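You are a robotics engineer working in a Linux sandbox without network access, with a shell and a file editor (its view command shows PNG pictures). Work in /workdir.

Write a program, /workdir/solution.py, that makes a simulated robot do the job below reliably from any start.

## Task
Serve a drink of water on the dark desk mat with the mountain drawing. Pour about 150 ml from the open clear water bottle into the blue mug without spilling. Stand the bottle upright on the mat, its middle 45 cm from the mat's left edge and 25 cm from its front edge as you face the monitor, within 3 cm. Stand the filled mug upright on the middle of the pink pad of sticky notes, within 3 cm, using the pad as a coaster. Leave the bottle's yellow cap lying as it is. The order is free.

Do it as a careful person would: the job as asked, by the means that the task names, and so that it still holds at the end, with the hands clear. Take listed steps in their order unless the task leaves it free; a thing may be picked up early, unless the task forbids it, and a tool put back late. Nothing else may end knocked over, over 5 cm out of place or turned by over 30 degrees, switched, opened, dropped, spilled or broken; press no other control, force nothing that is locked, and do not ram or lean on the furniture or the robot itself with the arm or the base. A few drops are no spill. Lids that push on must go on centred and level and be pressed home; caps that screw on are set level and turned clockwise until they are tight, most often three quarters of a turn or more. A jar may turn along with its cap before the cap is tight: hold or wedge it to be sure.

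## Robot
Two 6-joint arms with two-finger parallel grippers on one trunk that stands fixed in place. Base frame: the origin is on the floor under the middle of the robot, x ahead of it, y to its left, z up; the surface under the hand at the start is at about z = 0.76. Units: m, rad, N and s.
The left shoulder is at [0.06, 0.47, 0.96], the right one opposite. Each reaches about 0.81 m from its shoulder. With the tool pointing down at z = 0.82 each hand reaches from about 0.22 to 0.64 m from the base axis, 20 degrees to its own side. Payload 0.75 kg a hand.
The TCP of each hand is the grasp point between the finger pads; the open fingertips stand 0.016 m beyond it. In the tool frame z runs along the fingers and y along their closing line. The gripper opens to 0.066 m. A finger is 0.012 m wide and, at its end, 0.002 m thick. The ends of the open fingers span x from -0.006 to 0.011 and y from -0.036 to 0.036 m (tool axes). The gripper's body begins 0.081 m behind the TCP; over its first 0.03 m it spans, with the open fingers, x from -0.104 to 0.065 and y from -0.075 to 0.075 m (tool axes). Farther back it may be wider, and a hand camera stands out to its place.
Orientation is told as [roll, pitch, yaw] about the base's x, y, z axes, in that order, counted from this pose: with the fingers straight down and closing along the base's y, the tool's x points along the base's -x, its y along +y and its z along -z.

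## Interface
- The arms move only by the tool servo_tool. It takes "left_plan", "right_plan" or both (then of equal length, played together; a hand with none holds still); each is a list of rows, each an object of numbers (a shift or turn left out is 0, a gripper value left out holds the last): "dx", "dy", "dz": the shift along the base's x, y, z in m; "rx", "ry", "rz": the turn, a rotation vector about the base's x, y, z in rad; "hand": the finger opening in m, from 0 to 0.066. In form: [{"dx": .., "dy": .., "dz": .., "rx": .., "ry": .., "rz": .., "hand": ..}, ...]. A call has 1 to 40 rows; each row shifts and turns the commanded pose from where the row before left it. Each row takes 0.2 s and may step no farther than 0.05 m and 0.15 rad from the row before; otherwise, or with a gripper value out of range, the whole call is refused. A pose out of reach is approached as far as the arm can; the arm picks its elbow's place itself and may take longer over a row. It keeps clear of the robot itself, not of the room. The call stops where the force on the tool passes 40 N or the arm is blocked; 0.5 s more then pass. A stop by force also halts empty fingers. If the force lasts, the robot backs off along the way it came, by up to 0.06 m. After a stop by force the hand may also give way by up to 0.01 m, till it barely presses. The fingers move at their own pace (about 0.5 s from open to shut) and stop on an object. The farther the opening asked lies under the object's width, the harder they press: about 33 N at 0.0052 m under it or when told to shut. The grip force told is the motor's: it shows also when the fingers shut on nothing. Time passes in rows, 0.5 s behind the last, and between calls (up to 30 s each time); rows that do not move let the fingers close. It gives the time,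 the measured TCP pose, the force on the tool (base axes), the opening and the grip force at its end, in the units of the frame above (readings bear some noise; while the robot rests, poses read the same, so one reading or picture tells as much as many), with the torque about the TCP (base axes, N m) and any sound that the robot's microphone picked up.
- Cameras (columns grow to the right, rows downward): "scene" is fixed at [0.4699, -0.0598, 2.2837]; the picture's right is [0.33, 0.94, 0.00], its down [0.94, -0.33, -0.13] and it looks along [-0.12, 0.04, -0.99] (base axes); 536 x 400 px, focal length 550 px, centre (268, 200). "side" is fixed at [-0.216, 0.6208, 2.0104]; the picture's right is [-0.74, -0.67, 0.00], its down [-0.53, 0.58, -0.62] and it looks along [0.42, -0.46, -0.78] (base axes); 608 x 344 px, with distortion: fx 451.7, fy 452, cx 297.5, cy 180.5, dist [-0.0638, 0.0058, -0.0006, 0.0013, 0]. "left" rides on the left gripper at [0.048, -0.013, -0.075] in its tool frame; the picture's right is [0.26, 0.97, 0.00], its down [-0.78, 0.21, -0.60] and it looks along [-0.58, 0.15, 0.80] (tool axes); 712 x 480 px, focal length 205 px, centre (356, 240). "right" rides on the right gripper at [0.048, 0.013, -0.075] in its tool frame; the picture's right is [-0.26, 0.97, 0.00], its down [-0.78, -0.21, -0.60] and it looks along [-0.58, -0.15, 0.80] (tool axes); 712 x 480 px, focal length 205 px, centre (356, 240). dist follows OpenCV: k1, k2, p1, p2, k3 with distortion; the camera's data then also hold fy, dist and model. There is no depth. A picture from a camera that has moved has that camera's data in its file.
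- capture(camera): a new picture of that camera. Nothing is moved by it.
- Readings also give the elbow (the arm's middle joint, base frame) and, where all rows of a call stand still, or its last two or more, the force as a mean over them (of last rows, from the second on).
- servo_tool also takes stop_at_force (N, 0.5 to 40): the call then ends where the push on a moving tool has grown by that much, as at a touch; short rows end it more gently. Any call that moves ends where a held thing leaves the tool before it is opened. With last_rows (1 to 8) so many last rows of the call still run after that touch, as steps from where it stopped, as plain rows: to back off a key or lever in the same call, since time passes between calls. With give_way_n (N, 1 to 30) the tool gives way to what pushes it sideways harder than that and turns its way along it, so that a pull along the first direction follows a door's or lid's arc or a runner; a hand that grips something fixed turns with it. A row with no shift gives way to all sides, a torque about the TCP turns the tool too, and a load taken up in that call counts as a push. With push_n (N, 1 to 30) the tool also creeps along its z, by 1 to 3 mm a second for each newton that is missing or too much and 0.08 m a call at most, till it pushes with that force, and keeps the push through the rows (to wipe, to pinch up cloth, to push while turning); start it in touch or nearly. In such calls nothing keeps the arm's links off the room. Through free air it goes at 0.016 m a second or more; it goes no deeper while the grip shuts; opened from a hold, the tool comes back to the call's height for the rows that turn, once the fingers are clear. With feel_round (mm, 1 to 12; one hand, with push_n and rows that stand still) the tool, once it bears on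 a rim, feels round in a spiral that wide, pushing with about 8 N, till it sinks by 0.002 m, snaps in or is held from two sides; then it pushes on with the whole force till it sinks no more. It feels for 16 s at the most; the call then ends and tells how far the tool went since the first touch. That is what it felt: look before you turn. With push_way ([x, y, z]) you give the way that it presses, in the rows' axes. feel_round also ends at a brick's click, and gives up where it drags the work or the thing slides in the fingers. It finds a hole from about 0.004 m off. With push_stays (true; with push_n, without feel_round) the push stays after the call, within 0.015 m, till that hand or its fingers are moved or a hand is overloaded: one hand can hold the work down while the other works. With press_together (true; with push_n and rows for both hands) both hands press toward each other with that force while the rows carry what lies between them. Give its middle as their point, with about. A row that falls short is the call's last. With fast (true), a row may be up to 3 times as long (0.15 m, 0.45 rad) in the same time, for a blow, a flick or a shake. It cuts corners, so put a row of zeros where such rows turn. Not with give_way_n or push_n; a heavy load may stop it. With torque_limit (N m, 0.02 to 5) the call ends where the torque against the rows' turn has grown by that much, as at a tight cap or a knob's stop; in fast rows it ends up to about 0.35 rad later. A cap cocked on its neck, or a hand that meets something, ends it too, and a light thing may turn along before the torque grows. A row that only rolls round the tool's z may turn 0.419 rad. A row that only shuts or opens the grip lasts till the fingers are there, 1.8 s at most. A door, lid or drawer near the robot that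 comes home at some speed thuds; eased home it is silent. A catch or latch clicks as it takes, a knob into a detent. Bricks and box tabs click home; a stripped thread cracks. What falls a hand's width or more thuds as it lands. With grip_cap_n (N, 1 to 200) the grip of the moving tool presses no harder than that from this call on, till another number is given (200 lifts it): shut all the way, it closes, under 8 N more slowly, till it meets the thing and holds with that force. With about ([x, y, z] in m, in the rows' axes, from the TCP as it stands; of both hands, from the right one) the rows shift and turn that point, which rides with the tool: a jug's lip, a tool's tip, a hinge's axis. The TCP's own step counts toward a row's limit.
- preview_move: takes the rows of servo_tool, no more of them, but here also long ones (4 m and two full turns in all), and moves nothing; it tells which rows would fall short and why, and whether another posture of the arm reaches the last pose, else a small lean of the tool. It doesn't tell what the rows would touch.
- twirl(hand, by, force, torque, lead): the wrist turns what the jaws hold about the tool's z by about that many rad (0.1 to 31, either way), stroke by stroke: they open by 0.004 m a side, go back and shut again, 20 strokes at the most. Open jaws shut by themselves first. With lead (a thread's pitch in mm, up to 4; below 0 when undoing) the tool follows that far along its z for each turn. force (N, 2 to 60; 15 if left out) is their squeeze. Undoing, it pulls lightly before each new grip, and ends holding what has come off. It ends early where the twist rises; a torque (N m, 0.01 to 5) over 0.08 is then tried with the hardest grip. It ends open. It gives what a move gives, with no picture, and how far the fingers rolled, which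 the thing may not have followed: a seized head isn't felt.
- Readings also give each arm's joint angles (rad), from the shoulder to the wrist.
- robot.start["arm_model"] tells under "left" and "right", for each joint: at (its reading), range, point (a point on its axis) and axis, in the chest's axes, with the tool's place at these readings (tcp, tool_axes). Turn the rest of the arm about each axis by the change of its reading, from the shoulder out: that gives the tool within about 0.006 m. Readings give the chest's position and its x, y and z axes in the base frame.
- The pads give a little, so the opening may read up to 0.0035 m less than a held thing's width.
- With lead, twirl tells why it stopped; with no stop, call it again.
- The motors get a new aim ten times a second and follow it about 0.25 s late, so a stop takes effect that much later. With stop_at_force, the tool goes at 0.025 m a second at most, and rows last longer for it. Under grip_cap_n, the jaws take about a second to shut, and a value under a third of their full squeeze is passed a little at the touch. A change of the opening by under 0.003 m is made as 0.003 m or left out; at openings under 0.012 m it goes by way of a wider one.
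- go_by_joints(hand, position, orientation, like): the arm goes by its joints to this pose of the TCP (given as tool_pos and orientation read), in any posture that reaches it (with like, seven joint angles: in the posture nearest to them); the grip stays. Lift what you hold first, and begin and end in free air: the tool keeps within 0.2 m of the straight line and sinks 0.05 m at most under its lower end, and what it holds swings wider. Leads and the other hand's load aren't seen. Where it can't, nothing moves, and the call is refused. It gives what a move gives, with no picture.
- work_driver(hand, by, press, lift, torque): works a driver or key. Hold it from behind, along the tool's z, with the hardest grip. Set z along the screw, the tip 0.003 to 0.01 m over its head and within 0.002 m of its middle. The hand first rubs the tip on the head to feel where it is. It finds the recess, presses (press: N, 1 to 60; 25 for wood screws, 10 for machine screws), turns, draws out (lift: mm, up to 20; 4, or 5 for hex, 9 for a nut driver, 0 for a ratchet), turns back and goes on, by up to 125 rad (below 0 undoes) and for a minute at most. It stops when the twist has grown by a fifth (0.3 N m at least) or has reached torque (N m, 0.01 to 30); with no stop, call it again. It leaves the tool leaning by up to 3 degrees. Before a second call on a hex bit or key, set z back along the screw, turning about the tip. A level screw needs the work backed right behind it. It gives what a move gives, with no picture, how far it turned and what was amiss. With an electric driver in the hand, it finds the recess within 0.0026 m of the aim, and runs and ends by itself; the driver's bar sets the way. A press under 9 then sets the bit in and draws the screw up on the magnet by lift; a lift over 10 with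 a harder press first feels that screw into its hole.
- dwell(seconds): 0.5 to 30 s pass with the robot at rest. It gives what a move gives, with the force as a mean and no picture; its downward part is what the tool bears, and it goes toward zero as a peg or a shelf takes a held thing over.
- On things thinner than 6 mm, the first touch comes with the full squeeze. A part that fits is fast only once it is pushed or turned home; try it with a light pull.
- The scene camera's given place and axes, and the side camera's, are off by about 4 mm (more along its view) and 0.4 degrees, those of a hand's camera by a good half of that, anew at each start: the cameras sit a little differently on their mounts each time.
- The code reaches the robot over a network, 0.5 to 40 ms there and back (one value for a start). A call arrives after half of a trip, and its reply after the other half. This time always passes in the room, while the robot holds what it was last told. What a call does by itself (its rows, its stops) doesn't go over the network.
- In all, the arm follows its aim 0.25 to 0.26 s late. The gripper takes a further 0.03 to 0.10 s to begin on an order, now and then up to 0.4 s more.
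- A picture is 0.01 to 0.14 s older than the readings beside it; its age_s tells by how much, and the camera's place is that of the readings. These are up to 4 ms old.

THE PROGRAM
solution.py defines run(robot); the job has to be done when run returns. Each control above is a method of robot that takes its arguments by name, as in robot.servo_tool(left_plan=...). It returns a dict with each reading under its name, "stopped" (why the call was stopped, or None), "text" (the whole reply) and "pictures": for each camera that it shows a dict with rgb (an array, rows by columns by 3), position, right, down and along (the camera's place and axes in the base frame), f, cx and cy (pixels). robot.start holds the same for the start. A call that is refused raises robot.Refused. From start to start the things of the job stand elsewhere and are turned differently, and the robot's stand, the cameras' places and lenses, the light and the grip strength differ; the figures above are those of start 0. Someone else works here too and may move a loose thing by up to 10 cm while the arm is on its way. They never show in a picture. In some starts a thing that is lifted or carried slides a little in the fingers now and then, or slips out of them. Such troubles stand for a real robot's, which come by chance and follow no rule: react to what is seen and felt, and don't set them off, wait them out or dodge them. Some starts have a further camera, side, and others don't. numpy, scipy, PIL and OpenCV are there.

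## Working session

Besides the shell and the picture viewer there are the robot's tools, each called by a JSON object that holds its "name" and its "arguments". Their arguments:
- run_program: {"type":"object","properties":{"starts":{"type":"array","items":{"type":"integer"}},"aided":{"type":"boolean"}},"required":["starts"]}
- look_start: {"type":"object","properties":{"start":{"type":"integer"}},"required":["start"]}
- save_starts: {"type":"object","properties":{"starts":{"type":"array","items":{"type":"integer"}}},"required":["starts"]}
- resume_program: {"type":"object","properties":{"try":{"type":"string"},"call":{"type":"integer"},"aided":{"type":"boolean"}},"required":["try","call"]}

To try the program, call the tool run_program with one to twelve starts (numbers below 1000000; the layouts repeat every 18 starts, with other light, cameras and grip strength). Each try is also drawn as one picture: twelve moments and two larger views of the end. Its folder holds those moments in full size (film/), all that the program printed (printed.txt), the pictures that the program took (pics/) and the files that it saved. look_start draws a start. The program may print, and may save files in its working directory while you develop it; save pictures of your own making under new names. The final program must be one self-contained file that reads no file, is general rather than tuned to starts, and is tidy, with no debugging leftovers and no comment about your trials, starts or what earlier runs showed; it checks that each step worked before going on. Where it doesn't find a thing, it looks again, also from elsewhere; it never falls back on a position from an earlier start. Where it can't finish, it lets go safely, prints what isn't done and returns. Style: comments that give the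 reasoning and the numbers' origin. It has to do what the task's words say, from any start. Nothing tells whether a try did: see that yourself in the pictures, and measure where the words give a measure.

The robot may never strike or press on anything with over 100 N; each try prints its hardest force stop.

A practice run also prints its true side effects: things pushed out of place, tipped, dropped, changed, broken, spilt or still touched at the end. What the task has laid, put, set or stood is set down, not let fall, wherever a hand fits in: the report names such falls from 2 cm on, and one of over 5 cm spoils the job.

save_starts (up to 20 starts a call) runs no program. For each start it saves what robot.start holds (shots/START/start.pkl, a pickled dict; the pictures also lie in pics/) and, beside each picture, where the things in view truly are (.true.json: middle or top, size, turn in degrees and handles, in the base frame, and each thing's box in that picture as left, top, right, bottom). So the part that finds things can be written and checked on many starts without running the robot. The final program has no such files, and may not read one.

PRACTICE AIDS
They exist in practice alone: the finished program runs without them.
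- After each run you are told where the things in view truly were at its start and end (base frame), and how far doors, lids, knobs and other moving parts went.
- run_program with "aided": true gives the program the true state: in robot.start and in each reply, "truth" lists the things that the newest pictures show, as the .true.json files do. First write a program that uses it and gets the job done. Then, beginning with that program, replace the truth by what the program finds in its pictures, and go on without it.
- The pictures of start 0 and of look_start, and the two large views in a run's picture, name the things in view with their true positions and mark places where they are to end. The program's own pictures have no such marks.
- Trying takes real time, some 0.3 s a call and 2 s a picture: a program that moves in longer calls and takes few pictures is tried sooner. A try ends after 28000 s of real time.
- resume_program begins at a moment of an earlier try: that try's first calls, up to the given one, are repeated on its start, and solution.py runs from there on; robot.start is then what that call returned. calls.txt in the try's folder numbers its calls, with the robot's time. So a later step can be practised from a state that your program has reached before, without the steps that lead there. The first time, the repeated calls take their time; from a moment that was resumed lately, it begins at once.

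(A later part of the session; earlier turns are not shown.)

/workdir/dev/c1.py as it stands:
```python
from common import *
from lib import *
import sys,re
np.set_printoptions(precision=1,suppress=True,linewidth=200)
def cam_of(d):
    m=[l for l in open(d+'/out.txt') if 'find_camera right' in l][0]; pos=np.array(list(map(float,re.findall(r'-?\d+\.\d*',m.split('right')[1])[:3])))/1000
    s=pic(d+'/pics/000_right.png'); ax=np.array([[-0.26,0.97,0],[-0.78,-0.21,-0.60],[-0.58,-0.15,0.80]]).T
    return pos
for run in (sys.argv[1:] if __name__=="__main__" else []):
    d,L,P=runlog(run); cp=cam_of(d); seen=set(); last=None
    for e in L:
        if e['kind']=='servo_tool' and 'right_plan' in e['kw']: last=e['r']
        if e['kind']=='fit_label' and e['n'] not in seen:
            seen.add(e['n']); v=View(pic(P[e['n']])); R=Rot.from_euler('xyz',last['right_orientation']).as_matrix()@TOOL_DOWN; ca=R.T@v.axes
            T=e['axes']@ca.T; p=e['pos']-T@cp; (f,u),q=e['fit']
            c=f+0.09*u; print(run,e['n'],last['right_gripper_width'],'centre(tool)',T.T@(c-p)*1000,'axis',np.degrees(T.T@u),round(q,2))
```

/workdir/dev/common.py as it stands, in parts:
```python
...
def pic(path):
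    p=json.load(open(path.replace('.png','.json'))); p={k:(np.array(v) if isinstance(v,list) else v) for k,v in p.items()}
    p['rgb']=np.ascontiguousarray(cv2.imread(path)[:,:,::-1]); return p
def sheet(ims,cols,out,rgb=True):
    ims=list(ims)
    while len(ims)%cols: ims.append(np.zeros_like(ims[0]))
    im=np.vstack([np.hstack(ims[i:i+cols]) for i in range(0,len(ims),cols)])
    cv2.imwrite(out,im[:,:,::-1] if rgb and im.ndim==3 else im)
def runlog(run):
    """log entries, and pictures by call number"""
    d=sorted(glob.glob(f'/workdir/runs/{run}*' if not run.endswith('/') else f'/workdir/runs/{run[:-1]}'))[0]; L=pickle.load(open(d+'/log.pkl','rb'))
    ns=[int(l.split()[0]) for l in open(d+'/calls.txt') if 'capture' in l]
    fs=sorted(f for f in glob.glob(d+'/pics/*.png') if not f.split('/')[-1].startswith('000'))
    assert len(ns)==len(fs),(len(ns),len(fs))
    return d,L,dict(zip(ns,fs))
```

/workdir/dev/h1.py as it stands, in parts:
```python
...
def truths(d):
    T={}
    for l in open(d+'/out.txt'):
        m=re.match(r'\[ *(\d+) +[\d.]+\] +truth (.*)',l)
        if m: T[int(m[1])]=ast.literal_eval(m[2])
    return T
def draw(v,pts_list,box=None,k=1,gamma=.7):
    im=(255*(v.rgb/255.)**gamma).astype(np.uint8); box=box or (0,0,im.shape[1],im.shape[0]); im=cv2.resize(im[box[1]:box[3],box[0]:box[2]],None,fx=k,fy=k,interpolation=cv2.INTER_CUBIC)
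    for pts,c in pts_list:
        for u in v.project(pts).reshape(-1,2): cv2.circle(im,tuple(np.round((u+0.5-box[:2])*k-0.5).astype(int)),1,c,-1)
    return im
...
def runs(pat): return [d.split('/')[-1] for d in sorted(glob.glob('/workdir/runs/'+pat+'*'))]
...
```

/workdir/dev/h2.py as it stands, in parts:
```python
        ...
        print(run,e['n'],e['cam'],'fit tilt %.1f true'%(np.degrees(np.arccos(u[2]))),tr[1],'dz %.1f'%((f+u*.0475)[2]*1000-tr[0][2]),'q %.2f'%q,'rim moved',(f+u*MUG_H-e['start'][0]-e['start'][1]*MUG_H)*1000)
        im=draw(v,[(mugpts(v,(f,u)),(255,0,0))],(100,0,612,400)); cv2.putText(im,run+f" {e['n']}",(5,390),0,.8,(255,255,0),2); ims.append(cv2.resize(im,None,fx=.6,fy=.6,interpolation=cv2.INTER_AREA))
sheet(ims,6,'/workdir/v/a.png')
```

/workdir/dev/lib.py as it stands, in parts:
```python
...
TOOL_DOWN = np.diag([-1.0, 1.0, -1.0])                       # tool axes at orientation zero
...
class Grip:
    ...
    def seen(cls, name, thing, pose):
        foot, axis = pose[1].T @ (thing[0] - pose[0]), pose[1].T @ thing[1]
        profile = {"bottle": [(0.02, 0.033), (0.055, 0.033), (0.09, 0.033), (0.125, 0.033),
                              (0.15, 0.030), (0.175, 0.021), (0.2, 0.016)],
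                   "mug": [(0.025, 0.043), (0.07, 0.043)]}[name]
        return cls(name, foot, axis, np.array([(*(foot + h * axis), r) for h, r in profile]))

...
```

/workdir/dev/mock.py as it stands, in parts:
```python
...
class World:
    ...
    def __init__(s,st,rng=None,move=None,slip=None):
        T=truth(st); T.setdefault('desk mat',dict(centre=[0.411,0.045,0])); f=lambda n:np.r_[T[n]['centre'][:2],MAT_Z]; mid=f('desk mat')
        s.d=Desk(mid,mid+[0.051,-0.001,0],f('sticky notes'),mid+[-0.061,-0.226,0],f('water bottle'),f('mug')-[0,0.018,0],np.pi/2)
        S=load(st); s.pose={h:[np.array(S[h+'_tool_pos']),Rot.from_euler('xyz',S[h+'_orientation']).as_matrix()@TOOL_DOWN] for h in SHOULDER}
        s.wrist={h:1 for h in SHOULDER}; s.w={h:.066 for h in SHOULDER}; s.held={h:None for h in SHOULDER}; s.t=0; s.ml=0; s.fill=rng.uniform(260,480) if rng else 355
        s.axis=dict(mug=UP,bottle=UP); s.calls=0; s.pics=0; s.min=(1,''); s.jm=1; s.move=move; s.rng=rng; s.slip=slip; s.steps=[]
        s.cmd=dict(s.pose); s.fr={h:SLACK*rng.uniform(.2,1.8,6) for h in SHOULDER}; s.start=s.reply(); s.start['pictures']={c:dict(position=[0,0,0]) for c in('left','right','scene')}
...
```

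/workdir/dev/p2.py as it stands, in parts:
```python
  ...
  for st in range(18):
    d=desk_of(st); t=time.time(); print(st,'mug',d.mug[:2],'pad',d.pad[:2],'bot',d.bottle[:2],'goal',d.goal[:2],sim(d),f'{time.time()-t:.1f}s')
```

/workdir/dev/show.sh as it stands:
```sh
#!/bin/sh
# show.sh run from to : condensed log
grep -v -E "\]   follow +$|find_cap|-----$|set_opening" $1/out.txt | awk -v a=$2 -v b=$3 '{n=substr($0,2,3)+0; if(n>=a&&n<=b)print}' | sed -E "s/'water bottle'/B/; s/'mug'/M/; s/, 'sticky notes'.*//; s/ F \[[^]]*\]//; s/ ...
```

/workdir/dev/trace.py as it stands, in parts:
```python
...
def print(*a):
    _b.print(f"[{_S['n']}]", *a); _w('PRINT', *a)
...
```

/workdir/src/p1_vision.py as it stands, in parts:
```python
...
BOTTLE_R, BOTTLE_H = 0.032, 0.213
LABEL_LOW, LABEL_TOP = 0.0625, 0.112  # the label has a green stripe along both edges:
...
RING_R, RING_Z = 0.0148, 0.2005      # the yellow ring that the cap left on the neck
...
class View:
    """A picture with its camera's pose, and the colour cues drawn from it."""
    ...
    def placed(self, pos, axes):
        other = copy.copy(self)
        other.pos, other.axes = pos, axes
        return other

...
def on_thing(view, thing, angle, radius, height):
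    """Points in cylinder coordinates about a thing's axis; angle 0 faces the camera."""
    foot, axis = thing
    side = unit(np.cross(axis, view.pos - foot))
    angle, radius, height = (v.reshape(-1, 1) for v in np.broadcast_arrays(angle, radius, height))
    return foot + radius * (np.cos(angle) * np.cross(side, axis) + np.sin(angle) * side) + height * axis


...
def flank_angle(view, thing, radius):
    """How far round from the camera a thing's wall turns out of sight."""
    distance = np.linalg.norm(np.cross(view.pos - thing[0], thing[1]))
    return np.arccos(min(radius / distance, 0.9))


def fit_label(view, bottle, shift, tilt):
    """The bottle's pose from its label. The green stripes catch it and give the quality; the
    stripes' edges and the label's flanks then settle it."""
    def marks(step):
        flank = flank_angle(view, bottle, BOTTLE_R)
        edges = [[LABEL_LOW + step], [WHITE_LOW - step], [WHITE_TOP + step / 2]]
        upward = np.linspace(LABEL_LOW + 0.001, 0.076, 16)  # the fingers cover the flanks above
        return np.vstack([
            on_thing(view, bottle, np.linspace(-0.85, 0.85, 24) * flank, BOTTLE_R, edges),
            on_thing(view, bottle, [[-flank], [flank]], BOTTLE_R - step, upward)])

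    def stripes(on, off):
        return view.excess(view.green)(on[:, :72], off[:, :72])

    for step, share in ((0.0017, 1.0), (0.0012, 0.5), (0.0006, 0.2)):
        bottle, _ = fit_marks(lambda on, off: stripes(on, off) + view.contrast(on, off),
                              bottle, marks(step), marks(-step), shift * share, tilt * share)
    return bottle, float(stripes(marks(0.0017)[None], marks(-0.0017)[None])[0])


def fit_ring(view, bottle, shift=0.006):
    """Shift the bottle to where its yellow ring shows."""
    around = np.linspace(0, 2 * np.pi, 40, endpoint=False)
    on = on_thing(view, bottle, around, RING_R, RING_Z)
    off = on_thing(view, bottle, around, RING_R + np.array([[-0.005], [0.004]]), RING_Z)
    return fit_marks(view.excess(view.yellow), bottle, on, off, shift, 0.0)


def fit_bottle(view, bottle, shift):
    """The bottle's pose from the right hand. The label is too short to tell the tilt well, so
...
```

View /workdir/v/a.png

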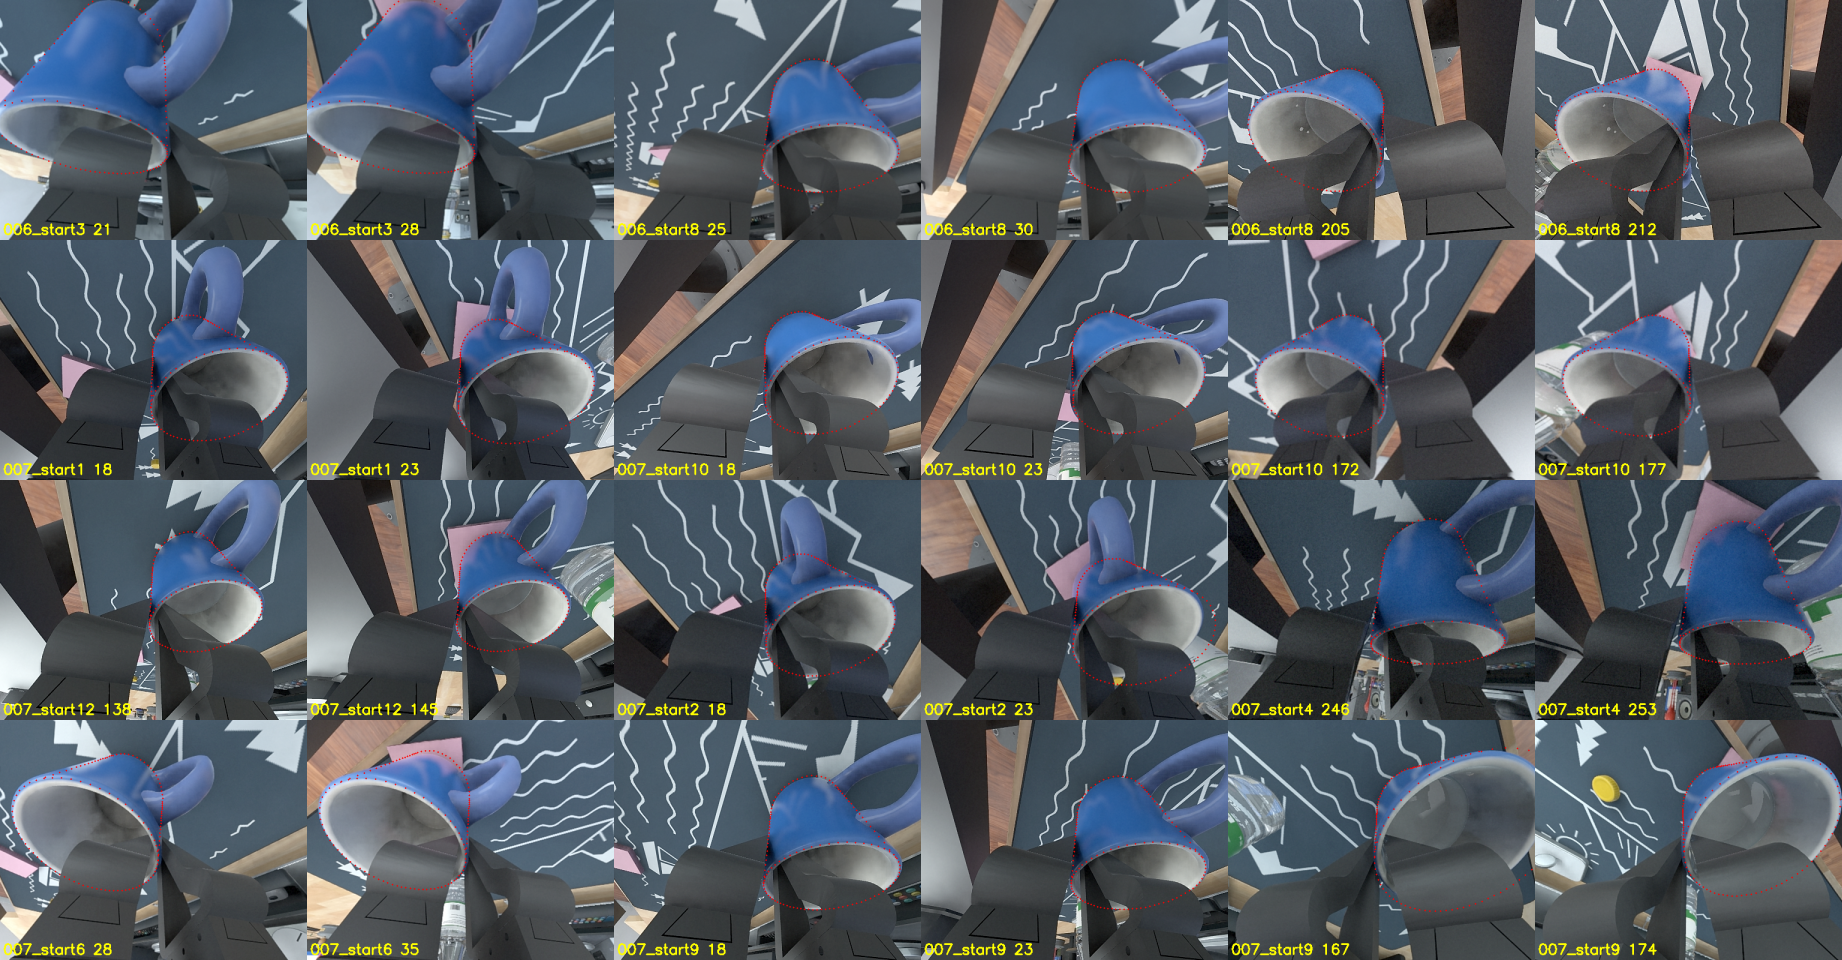

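```bash
cd /workdir/dev; cat > h3.py <<'E'
from h1 import *
import time
ims=[]
def botpts(v,b):
    fl=flank_angle(v,b,BOTTLE_R)
    return np.vstack([on_thing(v,b,np.linspace(-fl,fl,20),BOTTLE_R,np.array([[LABEL_LOW],[LABEL_TOP]])),on_thing(v,b,[[-fl],[fl]],BOTTLE_R,np.linspace(0.01,0.13,20)),on_thing(v,b,np.linspace(0,6.28,16),RING_R,RING_Z)])
for run in runs(sys.argv[1]):
    d,L,P=runlog(run+'/'); T=truths(d); seen=set(); out=[]
    for e in [e for e in L if e['kind']=='fit_label']:
        if e['n'] in seen or len(seen)>6: continue
        seen.add(e['n']); v=View(pic(P[e['n']])).placed(e['pos'],e['axes']); t=time.time(); (f,u),q=fit_bottle(v,e['start'],0.012 if len(seen)==1 else 0.005)
        rq=fit_ring(v,(f,u),0.0001)[1]; tr=T.get(e['n'],{}).get('water bottle',([0,0,0],-1))
        out.append(f"{e['n']}:({np.degrees(u[0]):.1f},{np.degrees(u[1]):.1f})t{tr[1]} q{q:.2f}/{rq:.2f}")
        if len(seen) in (1,3,5): im=draw(v,[(botpts(v,(f,u)),(255,0,0))],(200,0,500,480)); cv2.putText(im,run[4:]+f" {e['n']}",(5,470),0,.8,(255,255,0),2); ims.append(cv2.resize(im,None,fx=.7,fy=.7,interpolation=cv2.INTER_AREA))
    print(run[4:],' '.join(out),f'{time.time()-t:.1f}s')
sheet(ims,9,'/workdir/v/a.png')
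E
python h3.py '007'
```

```text
start1 45:(1.9,-1.0)t0 q0.72/0.19 47:(1.6,-0.9)t0 q0.66/0.30 50:(1.4,-0.5)t0 q0.64/0.32 55:(-1.0,2.6)t4 q0.63/0.25 57:(-0.3,2.9)t4 q0.65/0.25 60:(0.1,2.6)t3 q0.67/0.24 65:(-2.9,-0.9)t2 q0.62/0.16 1.0s
start10 46:(-0.5,2.2)t0 q0.64/0.10 48:(-0.5,1.9)t0 q0.65/0.25 51:(-0.5,1.6)t0 q0.65/0.29 56:(-0.7,0.8)t0 q0.52/0.10 59:(-2.6,-0.8)t0 q0.65/-0.00 64:(2.9,1.6)t7 q0.63/-0.02 144:(4.1,3.1)t8 q0.62/0.13 1.0s
start12 17:(-1.3,0.6)t0 q0.41/0.19 19:(-1.5,0.7)t0 q0.47/0.30 22:(-1.7,0.6)t0 q0.50/0.33 27:(-1.6,0.5)t0 q0.50/0.27 30:(-0.6,0.6)t0 q0.43/0.27 37:(-4.0,-1.1)t4 q0.44/0.24 113:(-3.4,-3.3)t5 q0.49/0.25 1.0s
start16 17:(0.1,0.0)t0 q0.27/0.15 19:(0.3,0.9)t0 q0.28/0.33 22:(0.2,1.0)t0 q0.27/0.33 27:(0.2,1.2)t0 q0.20/0.28 41:(0.4,0.0)t0 q0.45/0.17 43:(0.2,0.7)t0 q0.44/0.36 46:(0.0,0.8)t0 q0.50/0.33 1.0s
start2 47:(1.6,-1.4)t0 q0.48/0.15 49:(1.3,-0.3)t0 q0.50/0.23 52:(1.1,-0.3)t0 q0.52/0.27 57:(-0.6,2.7)t3 q0.58/0.26 59:(-1.1,3.0)t4 q0.58/0.22 62:(-1.4,2.3)t3 q0.62/0.23 67:(-2.9,-1.1)t4 q0.59/0.20 1.0s
start4 17:(-0.6,1.5)t0 q0.68/0.17 19:(-1.0,0.9)t0 q0.66/0.31 22:(-0.8,0.5)t0 q0.66/0.29 27:(-1.1,0.5)t0 q0.61/0.20 30:(-1.2,-0.3)t0 q0.59/0.14 37:(-1.5,1.9)t1 q0.59/0.21 77:(0.1,3.4)t3 q0.60/0.25 1.0s
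start6 56:(-1.2,1.3)t0 q0.87/0.15 58:(-0.9,1.5)t0 q0.84/0.34 61:(-0.8,1.3)t0 q0.84/0.36 66:(-0.8,1.1)t0 q0.73/0.29 69:(-0.2,1.3)t1 q0.71/0.26 74:(-0.5,-2.1)t4 q0.64/0.25 156:(-1.4,-0.0)t1 q0.64/0.24 0.9s
start9 46:(-0.6,1.3)t0 q0.66/0.23 48:(-1.1,1.1)t0 q0.66/0.34 51:(-1.0,1.0)t0 q0.70/0.31 56:(-1.1,0.6)t0 q0.69/0.25 59:(0.1,1.2)t1 q0.65/0.24 64:(-1.9,-1.3)t2 q0.69/0.25 142:(-1.7,-0.1)t2 q0.71/0.29 1.0s
```

View /workdir/v/a.png

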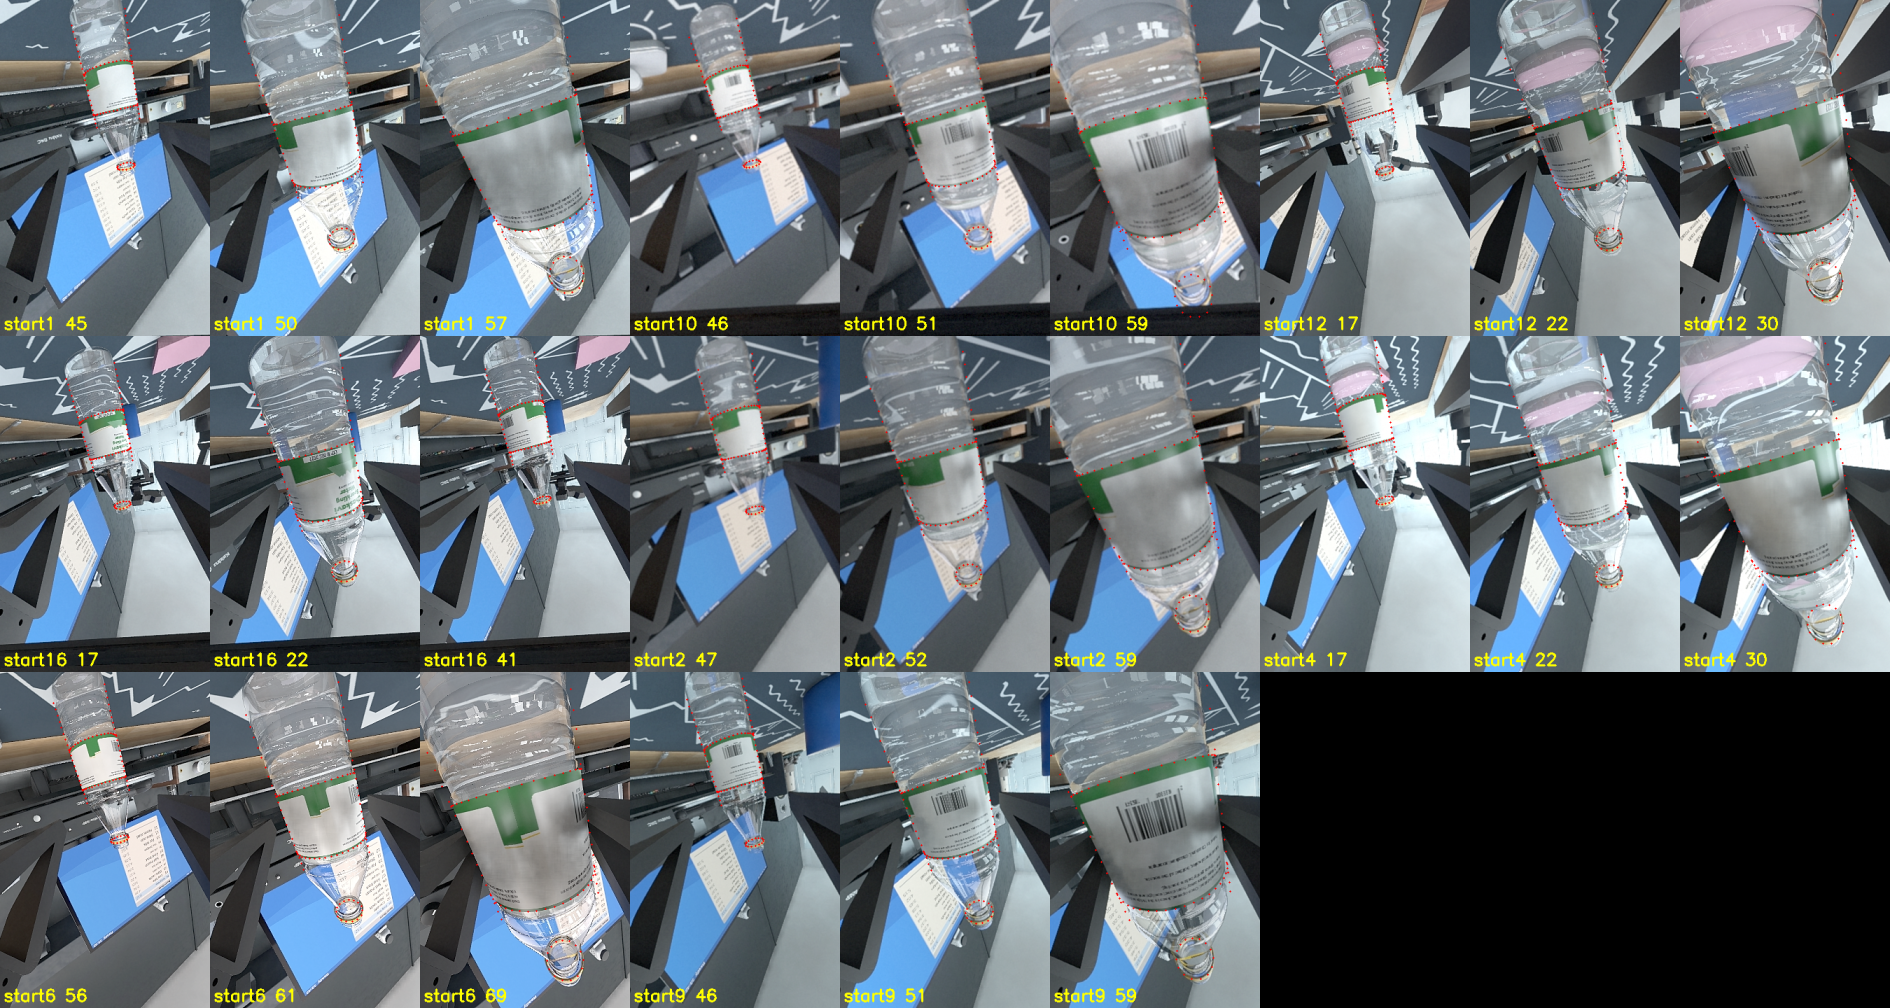

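```bash
cd /workdir/dev; cat > h4.py <<'E'
from h1 import *
from c1 import cam_of
for run in runs(sys.argv[1]):
    d,L,P=runlog(run+'/'); T=truths(d); seen=set(); out=[]; cp=cam_of(d)
    for e in L:
        if e['kind']=='servo_tool' and 'right_plan' in e['kw']: last=e['r']
        if e['kind']!='fit_label' or e['n'] in seen or len(seen)>7: continue
        seen.add(e['n']); v0=View(pic(P[e['n']])); v=v0.placed(e['pos'],e['axes']); (f,u),q=fit_bottle(v,e['start'],0.012 if len(seen)==1 else 0.005)
        R=Rot.from_euler('xyz',last['right_orientation']).as_matrix()@TOOL_DOWN; A=e['axes']@(R.T@v0.axes).T; p=e['pos']-A@cp
        c=A.T@(f+.09*u-p)*1000; a=np.degrees(A.T@u)
        out.append(f"{'H' if last['right_gripper_width']<.064 else ''}z{c[2]:.0f}:y{c[1]:+.1f}/r{a[1]:+.1f}/p{a[2]:.0f}")
    print(run[4:],cp*1000,' '.join(out))
E
python h4.py '00[67]'
```

```text
start3 [ 44.9  12.9 -73.9] z142:y-0.9/r+0.0/p-13 z69:y-1.4/r-0.3/p-14 z32:y-0.1/r-0.3/p-14 Hz9:y+1.4/r+3.0/p-15 Hz9:y+1.3/r+1.1/p-15 Hz10:y+1.1/r+0.7/p-15
start8 [ 44.3  13.5 -75.1] z134:y-17.5/r+3.0/p-13 z52:y-13.6/r+0.5/p-15 z122:y-4.6/r+1.4/p-34 z114:y-14.1/r+0.8/p-13 z66:y-2.9/r+0.5/p-14 z34:y+0.7/r-0.4/p-15 Hz-2:y-0.3/r-0.2/p-15 Hz-2:y-0.0/r+0.1/p-15
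start1 [ 47.5  11.9 -74.6] z146:y+6.9/r-1.9/p-14 z70:y+0.6/r-1.7/p-14 z38:y-3.2/r-0.9/p-14 z5:y+0.9/r+2.4/p-14 z-3:y-0.5/r+2.8/p-13 Hz-3:y+1.6/r+2.2/p-14 Hz2:y-1.3/r+3.5/p-16 Hz-3:y+1.4/r+1.8/p-14
start10 [ 48.   13.6 -73.4] z160:y-5.3/r+2.7/p-14 z68:y-0.4/r+1.6/p-15 z39:y+1.9/r+1.5/p-14 z-6:y+0.7/r+0.9/p-15 Hz-5:y+0.1/r+0.7/p-19 Hz-5:y-0.0/r+0.9/p-19 Hz-1:y+0.8/r+0.5/p-19
start12 [ 48.3  13.8 -73.8] z141:y-1.0/r+1.7/p-14 z67:y+2.1/r+1.4/p-14 z38:y+0.2/r+2.5/p-15 z-4:y+1.7/r+1.7/p-15 Hz-4:y+2.5/r+1.0/p-14 Hz-8:y+1.5/r+1.1/p-19 Hz-8:y+1.9/r+1.0/p-19
start16 [ 50.   12.6 -79.8] z150:y-2.4/r+0.1/p-14 z65:y-1.9/r+0.2/p-14 z37:y+0.1/r-0.2/p-14 z-7:y-1.9/r+0.8/p-14 z152:y-0.7/r+0.2/p-14 z64:y-1.6/r+0.2/p-14 z37:y-1.2/r+0.3/p-14 z-8:y-2.4/r+0.8/p-14
start2 [ 47.9  16.1 -73.7] z137:y+7.1/r-1.6/p-15 z68:y-1.4/r-1.4/p-15 z38:y-3.1/r-1.0/p-14 z5:y+0.4/r+2.6/p-13 z-2:y-0.2/r+2.6/p-14 Hz-2:y+1.4/r+2.1/p-16 Hz-2:y+1.5/r+1.8/p-16 Hz-4:y+1.3/r-1.1/p-17
start4 [ 50.1  13.  -74.7] z145:y+2.0/r+0.9/p-13 z69:y-0.4/r+1.2/p-15 z37:y+1.8/r+1.2/p-15 z-5:y+0.7/r+1.0/p-14 Hz-6:y+0.5/r+1.5/p-16 Hz-6:y+0.5/r+1.3/p-16 Hz-6:y+0.7/r+1.3/p-16 z143:y-4.5/r+0.6/p-14
start6 [ 46.9  12.6 -73.5] z146:y-9.6/r+2.1/p-15 z67:y-0.1/r+1.7/p-15 z39:y+1.2/r+1.6/p-15 z-5:y+2.9/r+1.4/p-15 Hz-6:y+0.8/r+0.9/p-16 Hz-6:y+1.0/r+0.6/p-16 Hz-6:y+0.6/r+0.7/p-16
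start9 [ 43.9  11.7 -69.9] z139:y-3.2/r+1.4/p-14 z69:y+2.0/r+1.7/p-15 z38:y-0.3/r+1.9/p-15 z-4:y+1.4/r+1.3/p-15 Hz-5:y+0.4/r+0.7/p-14 Hz-8:y-0.4/r+0.8/p-17 Hz-8:y-0.3/r+0.7/p-17
```

```bash
cd /workdir; f() { dev/show.sh runs/007_start$1 $2 $3 | grep -v -E "find_pad|find_mug|find_bottle|plan_route|fit_rim|water_in" | sed -E 's/ w 0.*//; s/, M:.*//' | cut -c1-130; }; f 10 56 66 ; f 10 140 156; f 9 142 156;  dev/show.sh runs/007_start10 33 46 | grep -E "truth|fit_rim|find_mug|PRINT"; dev/show.sh runs/007_start6 6 20 | grep -E "truth|fit_rim|find_mug|PRINT|move"
```

```text
[ 56 66.7] truth {B: ([484, -207, 870], 0)
[ 56 66.7] fit_label foot [ 490.2 -196.9 763.6] d [-1.4 1.5 0.6] dtilt [ 0. -0. 0.] q 0.64 (0.3s)
[ 56 66.7] fit_label foot [ 490.2 -196.9 763.6] d [-1.4 1.5 0.6] dtilt [ 0. -0. 0.] q 0.64 (0.3s)
[ 57 68.6] take right width 0.0557 foot(tool) [89.4 0.3 16.9] 
[ 58 69.9] follow load [ 485.7 -201.1 774.7] tilt 1.7 
[ 58 69.9] move right to [ 496. -193.6 879.3] err(tool) [14.5 -1.2 0.4] rot [0. 1.7 0. ]
[ 59 69.9] truth {B: ([483, -210, 880], 0)
[ 59 69.9] fit_label foot [ 499.8 -194.3 778.3] d [14.1 6.8 3.6] dtilt [ 2.7 -8. 0.1] q 0.67 (0.3s)
[ 59 69.9] fit_label foot [ 492.2 -197.5 774. ] d [ 6.8 3.8 11.2] dtilt [-0.3 -0.6 0. ] q 0.65 (0.3s)
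[ 60 71.8] follow load [ 491.1 -196.6 789.1] tilt 0.3 
[ 60 71.8] move right to [ 494.1 -196.3 875.6] err(tool) [-0.7 0.3 0.5] rot [ 0.2 -0.1 -0.2]
[ 61 71.8] truth {B: ([486, -209, 891], 7)
[ 62 71.8] truth {B: ([486, -209, 891], 7)
[ 62 71.8] locate span 3 [ 1.1 -4.3 0.5] [-0.5 -0.3 -0.2] (0.5s)
[ 62 71.8] correct left offs [ 1.6 -0.3 -0.6 0.1 1. 2.7] q [-59.2 72.1 96.6 2.5 34.4 -8.6] 
[ 63 75.7] follow load [468.1 -27. 792. ] tilt 1.1 
[ 63 75.7] move right to [468.8 -23.5 877. ] err(tool) [-1.6 -3.6 -1.7] rot [-0.1 -0.8 0.7]
[ 64 75.7] truth {B: ([467, -44, 892], 7)
[ 64 75.7] fit_label foot [466.5 -28.7 790.8] d [-1.6 -1.7 -1.2] dtilt [-1.7 1.5 0. ] q 0.64 (0.3s)
[ 64 75.7] fit_label foot [466.2 -28.8 790.7] d [-1.9 -2.1 10.6] dtilt [-1.9 1.8 0. ] q 0.64 (0.3s)
[ 65 80.6] follow load [515. -49.8 822.2] tilt 57.9 
[ 65 80.6] move right to [452.3 -14.7 869.2] err(tool) [-1.5 0.3 0.3] rot [-2.2 -0.9 -0.9]
[ 66 80.6] truth {B: ([438, -25, 879], 57)
[ 66 80.6] fit_ring foot [528.2 -45.5 827.9] d [13.2 4.3 5.7] dtilt [-0. -0. -0.] q 0.25 
[140 115.6] follow load [464. -27.3 793.2] tilt 1.4 
[140 115.6] move right to [460.4 -28.9 894.9] err(tool) [-3. 1.9 -1.1] rot [1.9 1.3 1.1]
[141 115.6] truth {B: ([455, -45, 912], 9)
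[141 115.6] PRINT The mug holds 149 ml.
[142 115.6] truth {B: ([455, -45, 912], 9)
[143 117] follow load [470.4 -46. 781.4] tilt 1.0 
[143 117] move right to [464.7 -46.2 892.9] err(tool) [6. 0.3 2.6] rot [-0.1 1. -0.3]
[144 117] truth {B: ([460, -63, 901], 8)
[144 117] fit_label foot [455.3 -52.6 785.2] d [-15.1 -6.6 3.8] dtilt [-1.4 4.3 -0.1] q 0.00 
[144 117] fit_label foot [456. -49.6 776.2] d [-14.3 -3.4 6.8] dtilt [ 2.6 2.5 -0.1] q -0.00 
[145 118.4] follow load [473.1 -44.1 780. ] tilt 0.8 
[145 118.4] move right to [464.7 -46.2 876.9] err(tool) [-7.2 -0.1 -3.2] rot [ 0.3 -0.8 -0.1]
[146 119.1] follow load [470.1 -44.8 772.5] tilt 0.4 
[146 119.1] move right to [464.7 -46.2 876.9] err(tool) [-0. 0.5 -1.3] rot [ 0. -0.1 0.4]
[147 119.8] follow load [471.1 -45.1 769.1] tilt 0.4 
[148 120.6] follow load [471.1 -44.9 764.4] tilt 0.4 
[149 121.3] follow load [472. -44.5 760.6] tilt 0.3 
[150 122] follow load [472.7 -44.5 757.7] tilt 0.3 
[151 122.7] follow load [472.8 -44.4 754. ] tilt 0.4 
[152 123.4] follow load [473.2 -44.6 751.2] tilt 0.4 
[153 124.2] follow load [474.2 -43.6 751.3] tilt 0.7 
[154 124.9] follow load [475.4 -41.9 751.4] tilt 1.3 
[156 128.1] move right to [423. -99.8 852.4] err(tool) [-4.3 0.9 -2.1] rot [0.1 0. 0.2]
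[142 118.6] truth {B: ([468, -98, 896], 2)
[142 118.6] fit_label foot [469.8 -98.9 789.3] d [12. 11.9 5.2] dtilt [ 2.6 -3.8 0. ] q 0.70 
[142 118.6] fit_label foot [ 452.9 -102.1 787.7] d [-4.9 8.9 15.6] dtilt [ 0.5 2. -0. ] q 0.49 
[143 120.2] follow load [ 456. -109.8 779.5] tilt 0.4 
[143 120.2] move right to [ 462.4 -104.3 864.1] err(tool) [-7.1 -0. -2.6] rot [ 0.1 -0.4 0.1]
[144 121] follow load [ 456.4 -109.9 771.3] tilt 0.2 
[144 121] move right to [ 462.4 -104.3 864.1] err(tool) [ 0.7 -0.3 -0.1] rot [ 0.2 -0.2 0.1]
[145 121.7] follow load [ 456.4 -109.8 767.7] tilt 0.2 
[146 122.5] follow load [ 456.1 -109.7 763.5] tilt 0.2 
[147 123.3] follow load [ 456.8 -108. 762.8] tilt 0.8 
[148 124] follow load [ 458.3 -106.9 762.7] tilt 1.3 
[150 127.3] move right to [ 411.4 -150.6 851.8] err(tool) [1.3 1.3 0.8] rot [0.1 0.5 0.2]
[151 131.2] move right to [ 370. -610. 1060.] err(tool) [-8.5 3.2 2.5] rot [-0.5 -0.8 -0.2]
[152 135.4] move left to [ 240. 550. 1060.] err(tool) [ -2.6 -3.6 -11.8] rot [ 1.1 -1. 0.5]
[153 135.4] truth {B: ([447, -109, 870], 0)
[153 135.4] find_handle 90.0 
[153 135.4] carry_mug right pitch 90.0 side 1.0 az 62.8->55.8 to [ 245.3 -197.1 773. ] merit 21.8
[156 143.2] move right to [ 312.4 -148.1 963.5] err(tool) [ 1.9 -4. 9.5] rot [-0.2 0.9 -0.1]
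[ 34 40.7] truth {B: ([484, -207, 870], 0), M: ([327, 53, 811], 0)
[ 34 40.7] find_mug [333.6 43.6 763. ] q 0.88 
[ 34 40.7] fit_rim [334.7 44. 763. ] q 0.65 
[ 37 44.8] truth {B: ([484, -207, 870], 0), M: ([327, 53, 811], 0)
[ 37 44.8] find_mug [333.6 43.6 763. ] q 0.89 
[ 37 44.8] fit_rim [334.8 44. 763. ] q 0.62 
[ 38 44.8] truth {B: ([484, -207, 870], 0), M: ([327, 53, 811], 0)
[ 40 47.5] truth {B: ([484, -207, 870], 0), M: ([327, 53, 811], 0)
[ 40 47.5] find_mug [334.7 44. 763. ] q 0.77 
[ 40 47.5] fit_rim [336.1 43.3 763. ] q 0.61 
[ 43 54.4] truth {B: ([484, -207, 870], 0), M: ([327, 53, 811], 0)
[ 43 54.4] find_mug [357.6 -70.4 763. ] q 0.53 
[ 43 54.4] fit_rim [356.9 -70.7 763. ] q 0.42 
[ 43 54.4] find_mug [354.9 -68.7 773. ] q 0.51 
[ 43 54.4] fit_rim [356.2 -70.6 773. ] q 0.28 
[ 45 57.2] truth {B: ([484, -207, 870], 0), M: ([327, 53, 811], 0)
[ 45 57.2] find_mug [357.6 -70.4 763. ] q 0.53 
[ 45 57.2] fit_rim [357.1 -73.2 763. ] q 0.43 
[ 45 57.2] find_mug [355.1 -69.2 773. ] q 0.51 
[ 45 57.2] fit_rim [354.9 -68.4 773. ] q 0.47 
[ 45 57.2] PRINT The mug now stands at [ 0.4 -0.1].
[ 46 57.2] truth {B: ([484, -207, 870], 0), M: ([327, 53, 811], 0)
[ 6 6.3] truth {B: ([477, -164, 870], 0), M: ([405, 204, 811], 0)
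[ 6 6.3] find_mug [417. 188. 763.] q 1.11 
[ 6 6.3] fit_rim [417.4 187.5 763. ] q 0.62 
[ 8 12.2] move left to [374.1 331.3 984. ] err(tool) [2.7 2.2 5.2] rot [ 0.3 0.6 -0.8] w 0.0299 sl [ 2. 16. 7. 5. 5. 5.] 
[ 9 12.2] truth {B: ([477, -164, 870], 0), M: ([405, 204, 811], 0)
[ 9 12.2] find_mug [417. 188. 763.] q 1.11 
[ 9 12.2] fit_rim [417.4 187.5 763. ] q 0.62 
[ 10 12.2] truth {B: ([477, -164, 870], 0), M: ([405, 204, 811], 0)
[ 11 14.8] move left to [451.5 201.1 931. ] err(tool) [1.9 0. 3.4] rot [-0. 0.1 0.2] w 0.0299 sl [ 2. 16. 7. 5. 5. 5.] 
[ 12 14.8] truth {B: ([477, -164, 870], 0), M: ([405, 204, 811], 0)
[ 12 14.8] find_mug [417.4 187.5 763. ] q 0.90 
[ 12 14.8] fit_rim [418. 187.4 763. ] q 0.69 
[ 13 16.9] move left to [452.2 201. 876. ] err(tool) [ 0.7 -1.8 -0.8] rot [0.2 0.2 0.1] w 0.0299 sl [ 2. 16. 7. 5. 5. 5.] 
[ 14 16.9] truth {B: ([477, -164, 870], 0), M: ([405, 204, 811], 0)
[ 14 16.9] find_mug [399.4 197.5 763. ] q 0.69 
[ 14 16.9] fit_rim [394.8 199.2 763. ] q 0.34 
[ 14 16.9] PRINT Setback: the mug is not where it was.
[ 15 18.8] move left to [450.1 201.2 933. ] err(tool) [-0.5 1.3 4.3] rot [0.1 0.4 0. ] w 0.0299 sl [ 2. 16. 7. 5. 5. 5.] 
[ 16 22.5] move left to [ 240. 550. 1060.] err(tool) [ 0.6 -1.2 -11.9] rot [-0.6 -1.2 0.6] w 0.0299 sl [ 2. 16. 7. 5. 5. 5.] 
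[ 17 22.5] truth {B: ([477, -164, 870], 0), M: ([405, 204, 811], 0)
[ 17 22.5] find_mug [417. 188. 763.] q 1.11 
[ 17 22.5] fit_rim [417.3 187.7 763. ] q 0.64 
[ 18 25.5] move left to [373.5 328.9 982.7] err(tool) [0.9 1.2 5.1] rot [ 0.2 0.6 -0.5] w 0.0299 sl [ 2. 16. 7. 5. 5. 5.] 
[ 19 25.5] truth {B: ([477, -164, 870], 0), M: ([405, 204, 811], 0)
[ 19 25.5] find_mug [417. 188. 763.] q 1.11 
[ 19 25.5] fit_rim [417.3 187.6 763. ] q 0.64 
[ 20 25.5] truth {B: ([477, -164, 870], 0), M: ([405, 204, 811], 0)
```

```bash
cd /workdir/dev; cat > /tmp/a.py <<'E'
import sys; sys.path.insert(0,'/workdir/dev')
from h1 import *
d,L,P=runlog('007_start10/'); a=pic(P[45])['rgb']; d,L,P=runlog('007_start2/'); b=pic(P[35])['rgb']
sheet([cv2.resize(x[100:300,140:400],None,fx=3,fy=3,interpolation=cv2.INTER_CUBIC) for x in (a,b)],2,'/workdir/v/a.png')
E
python /tmp/a.py
```

```text
(no output)
```

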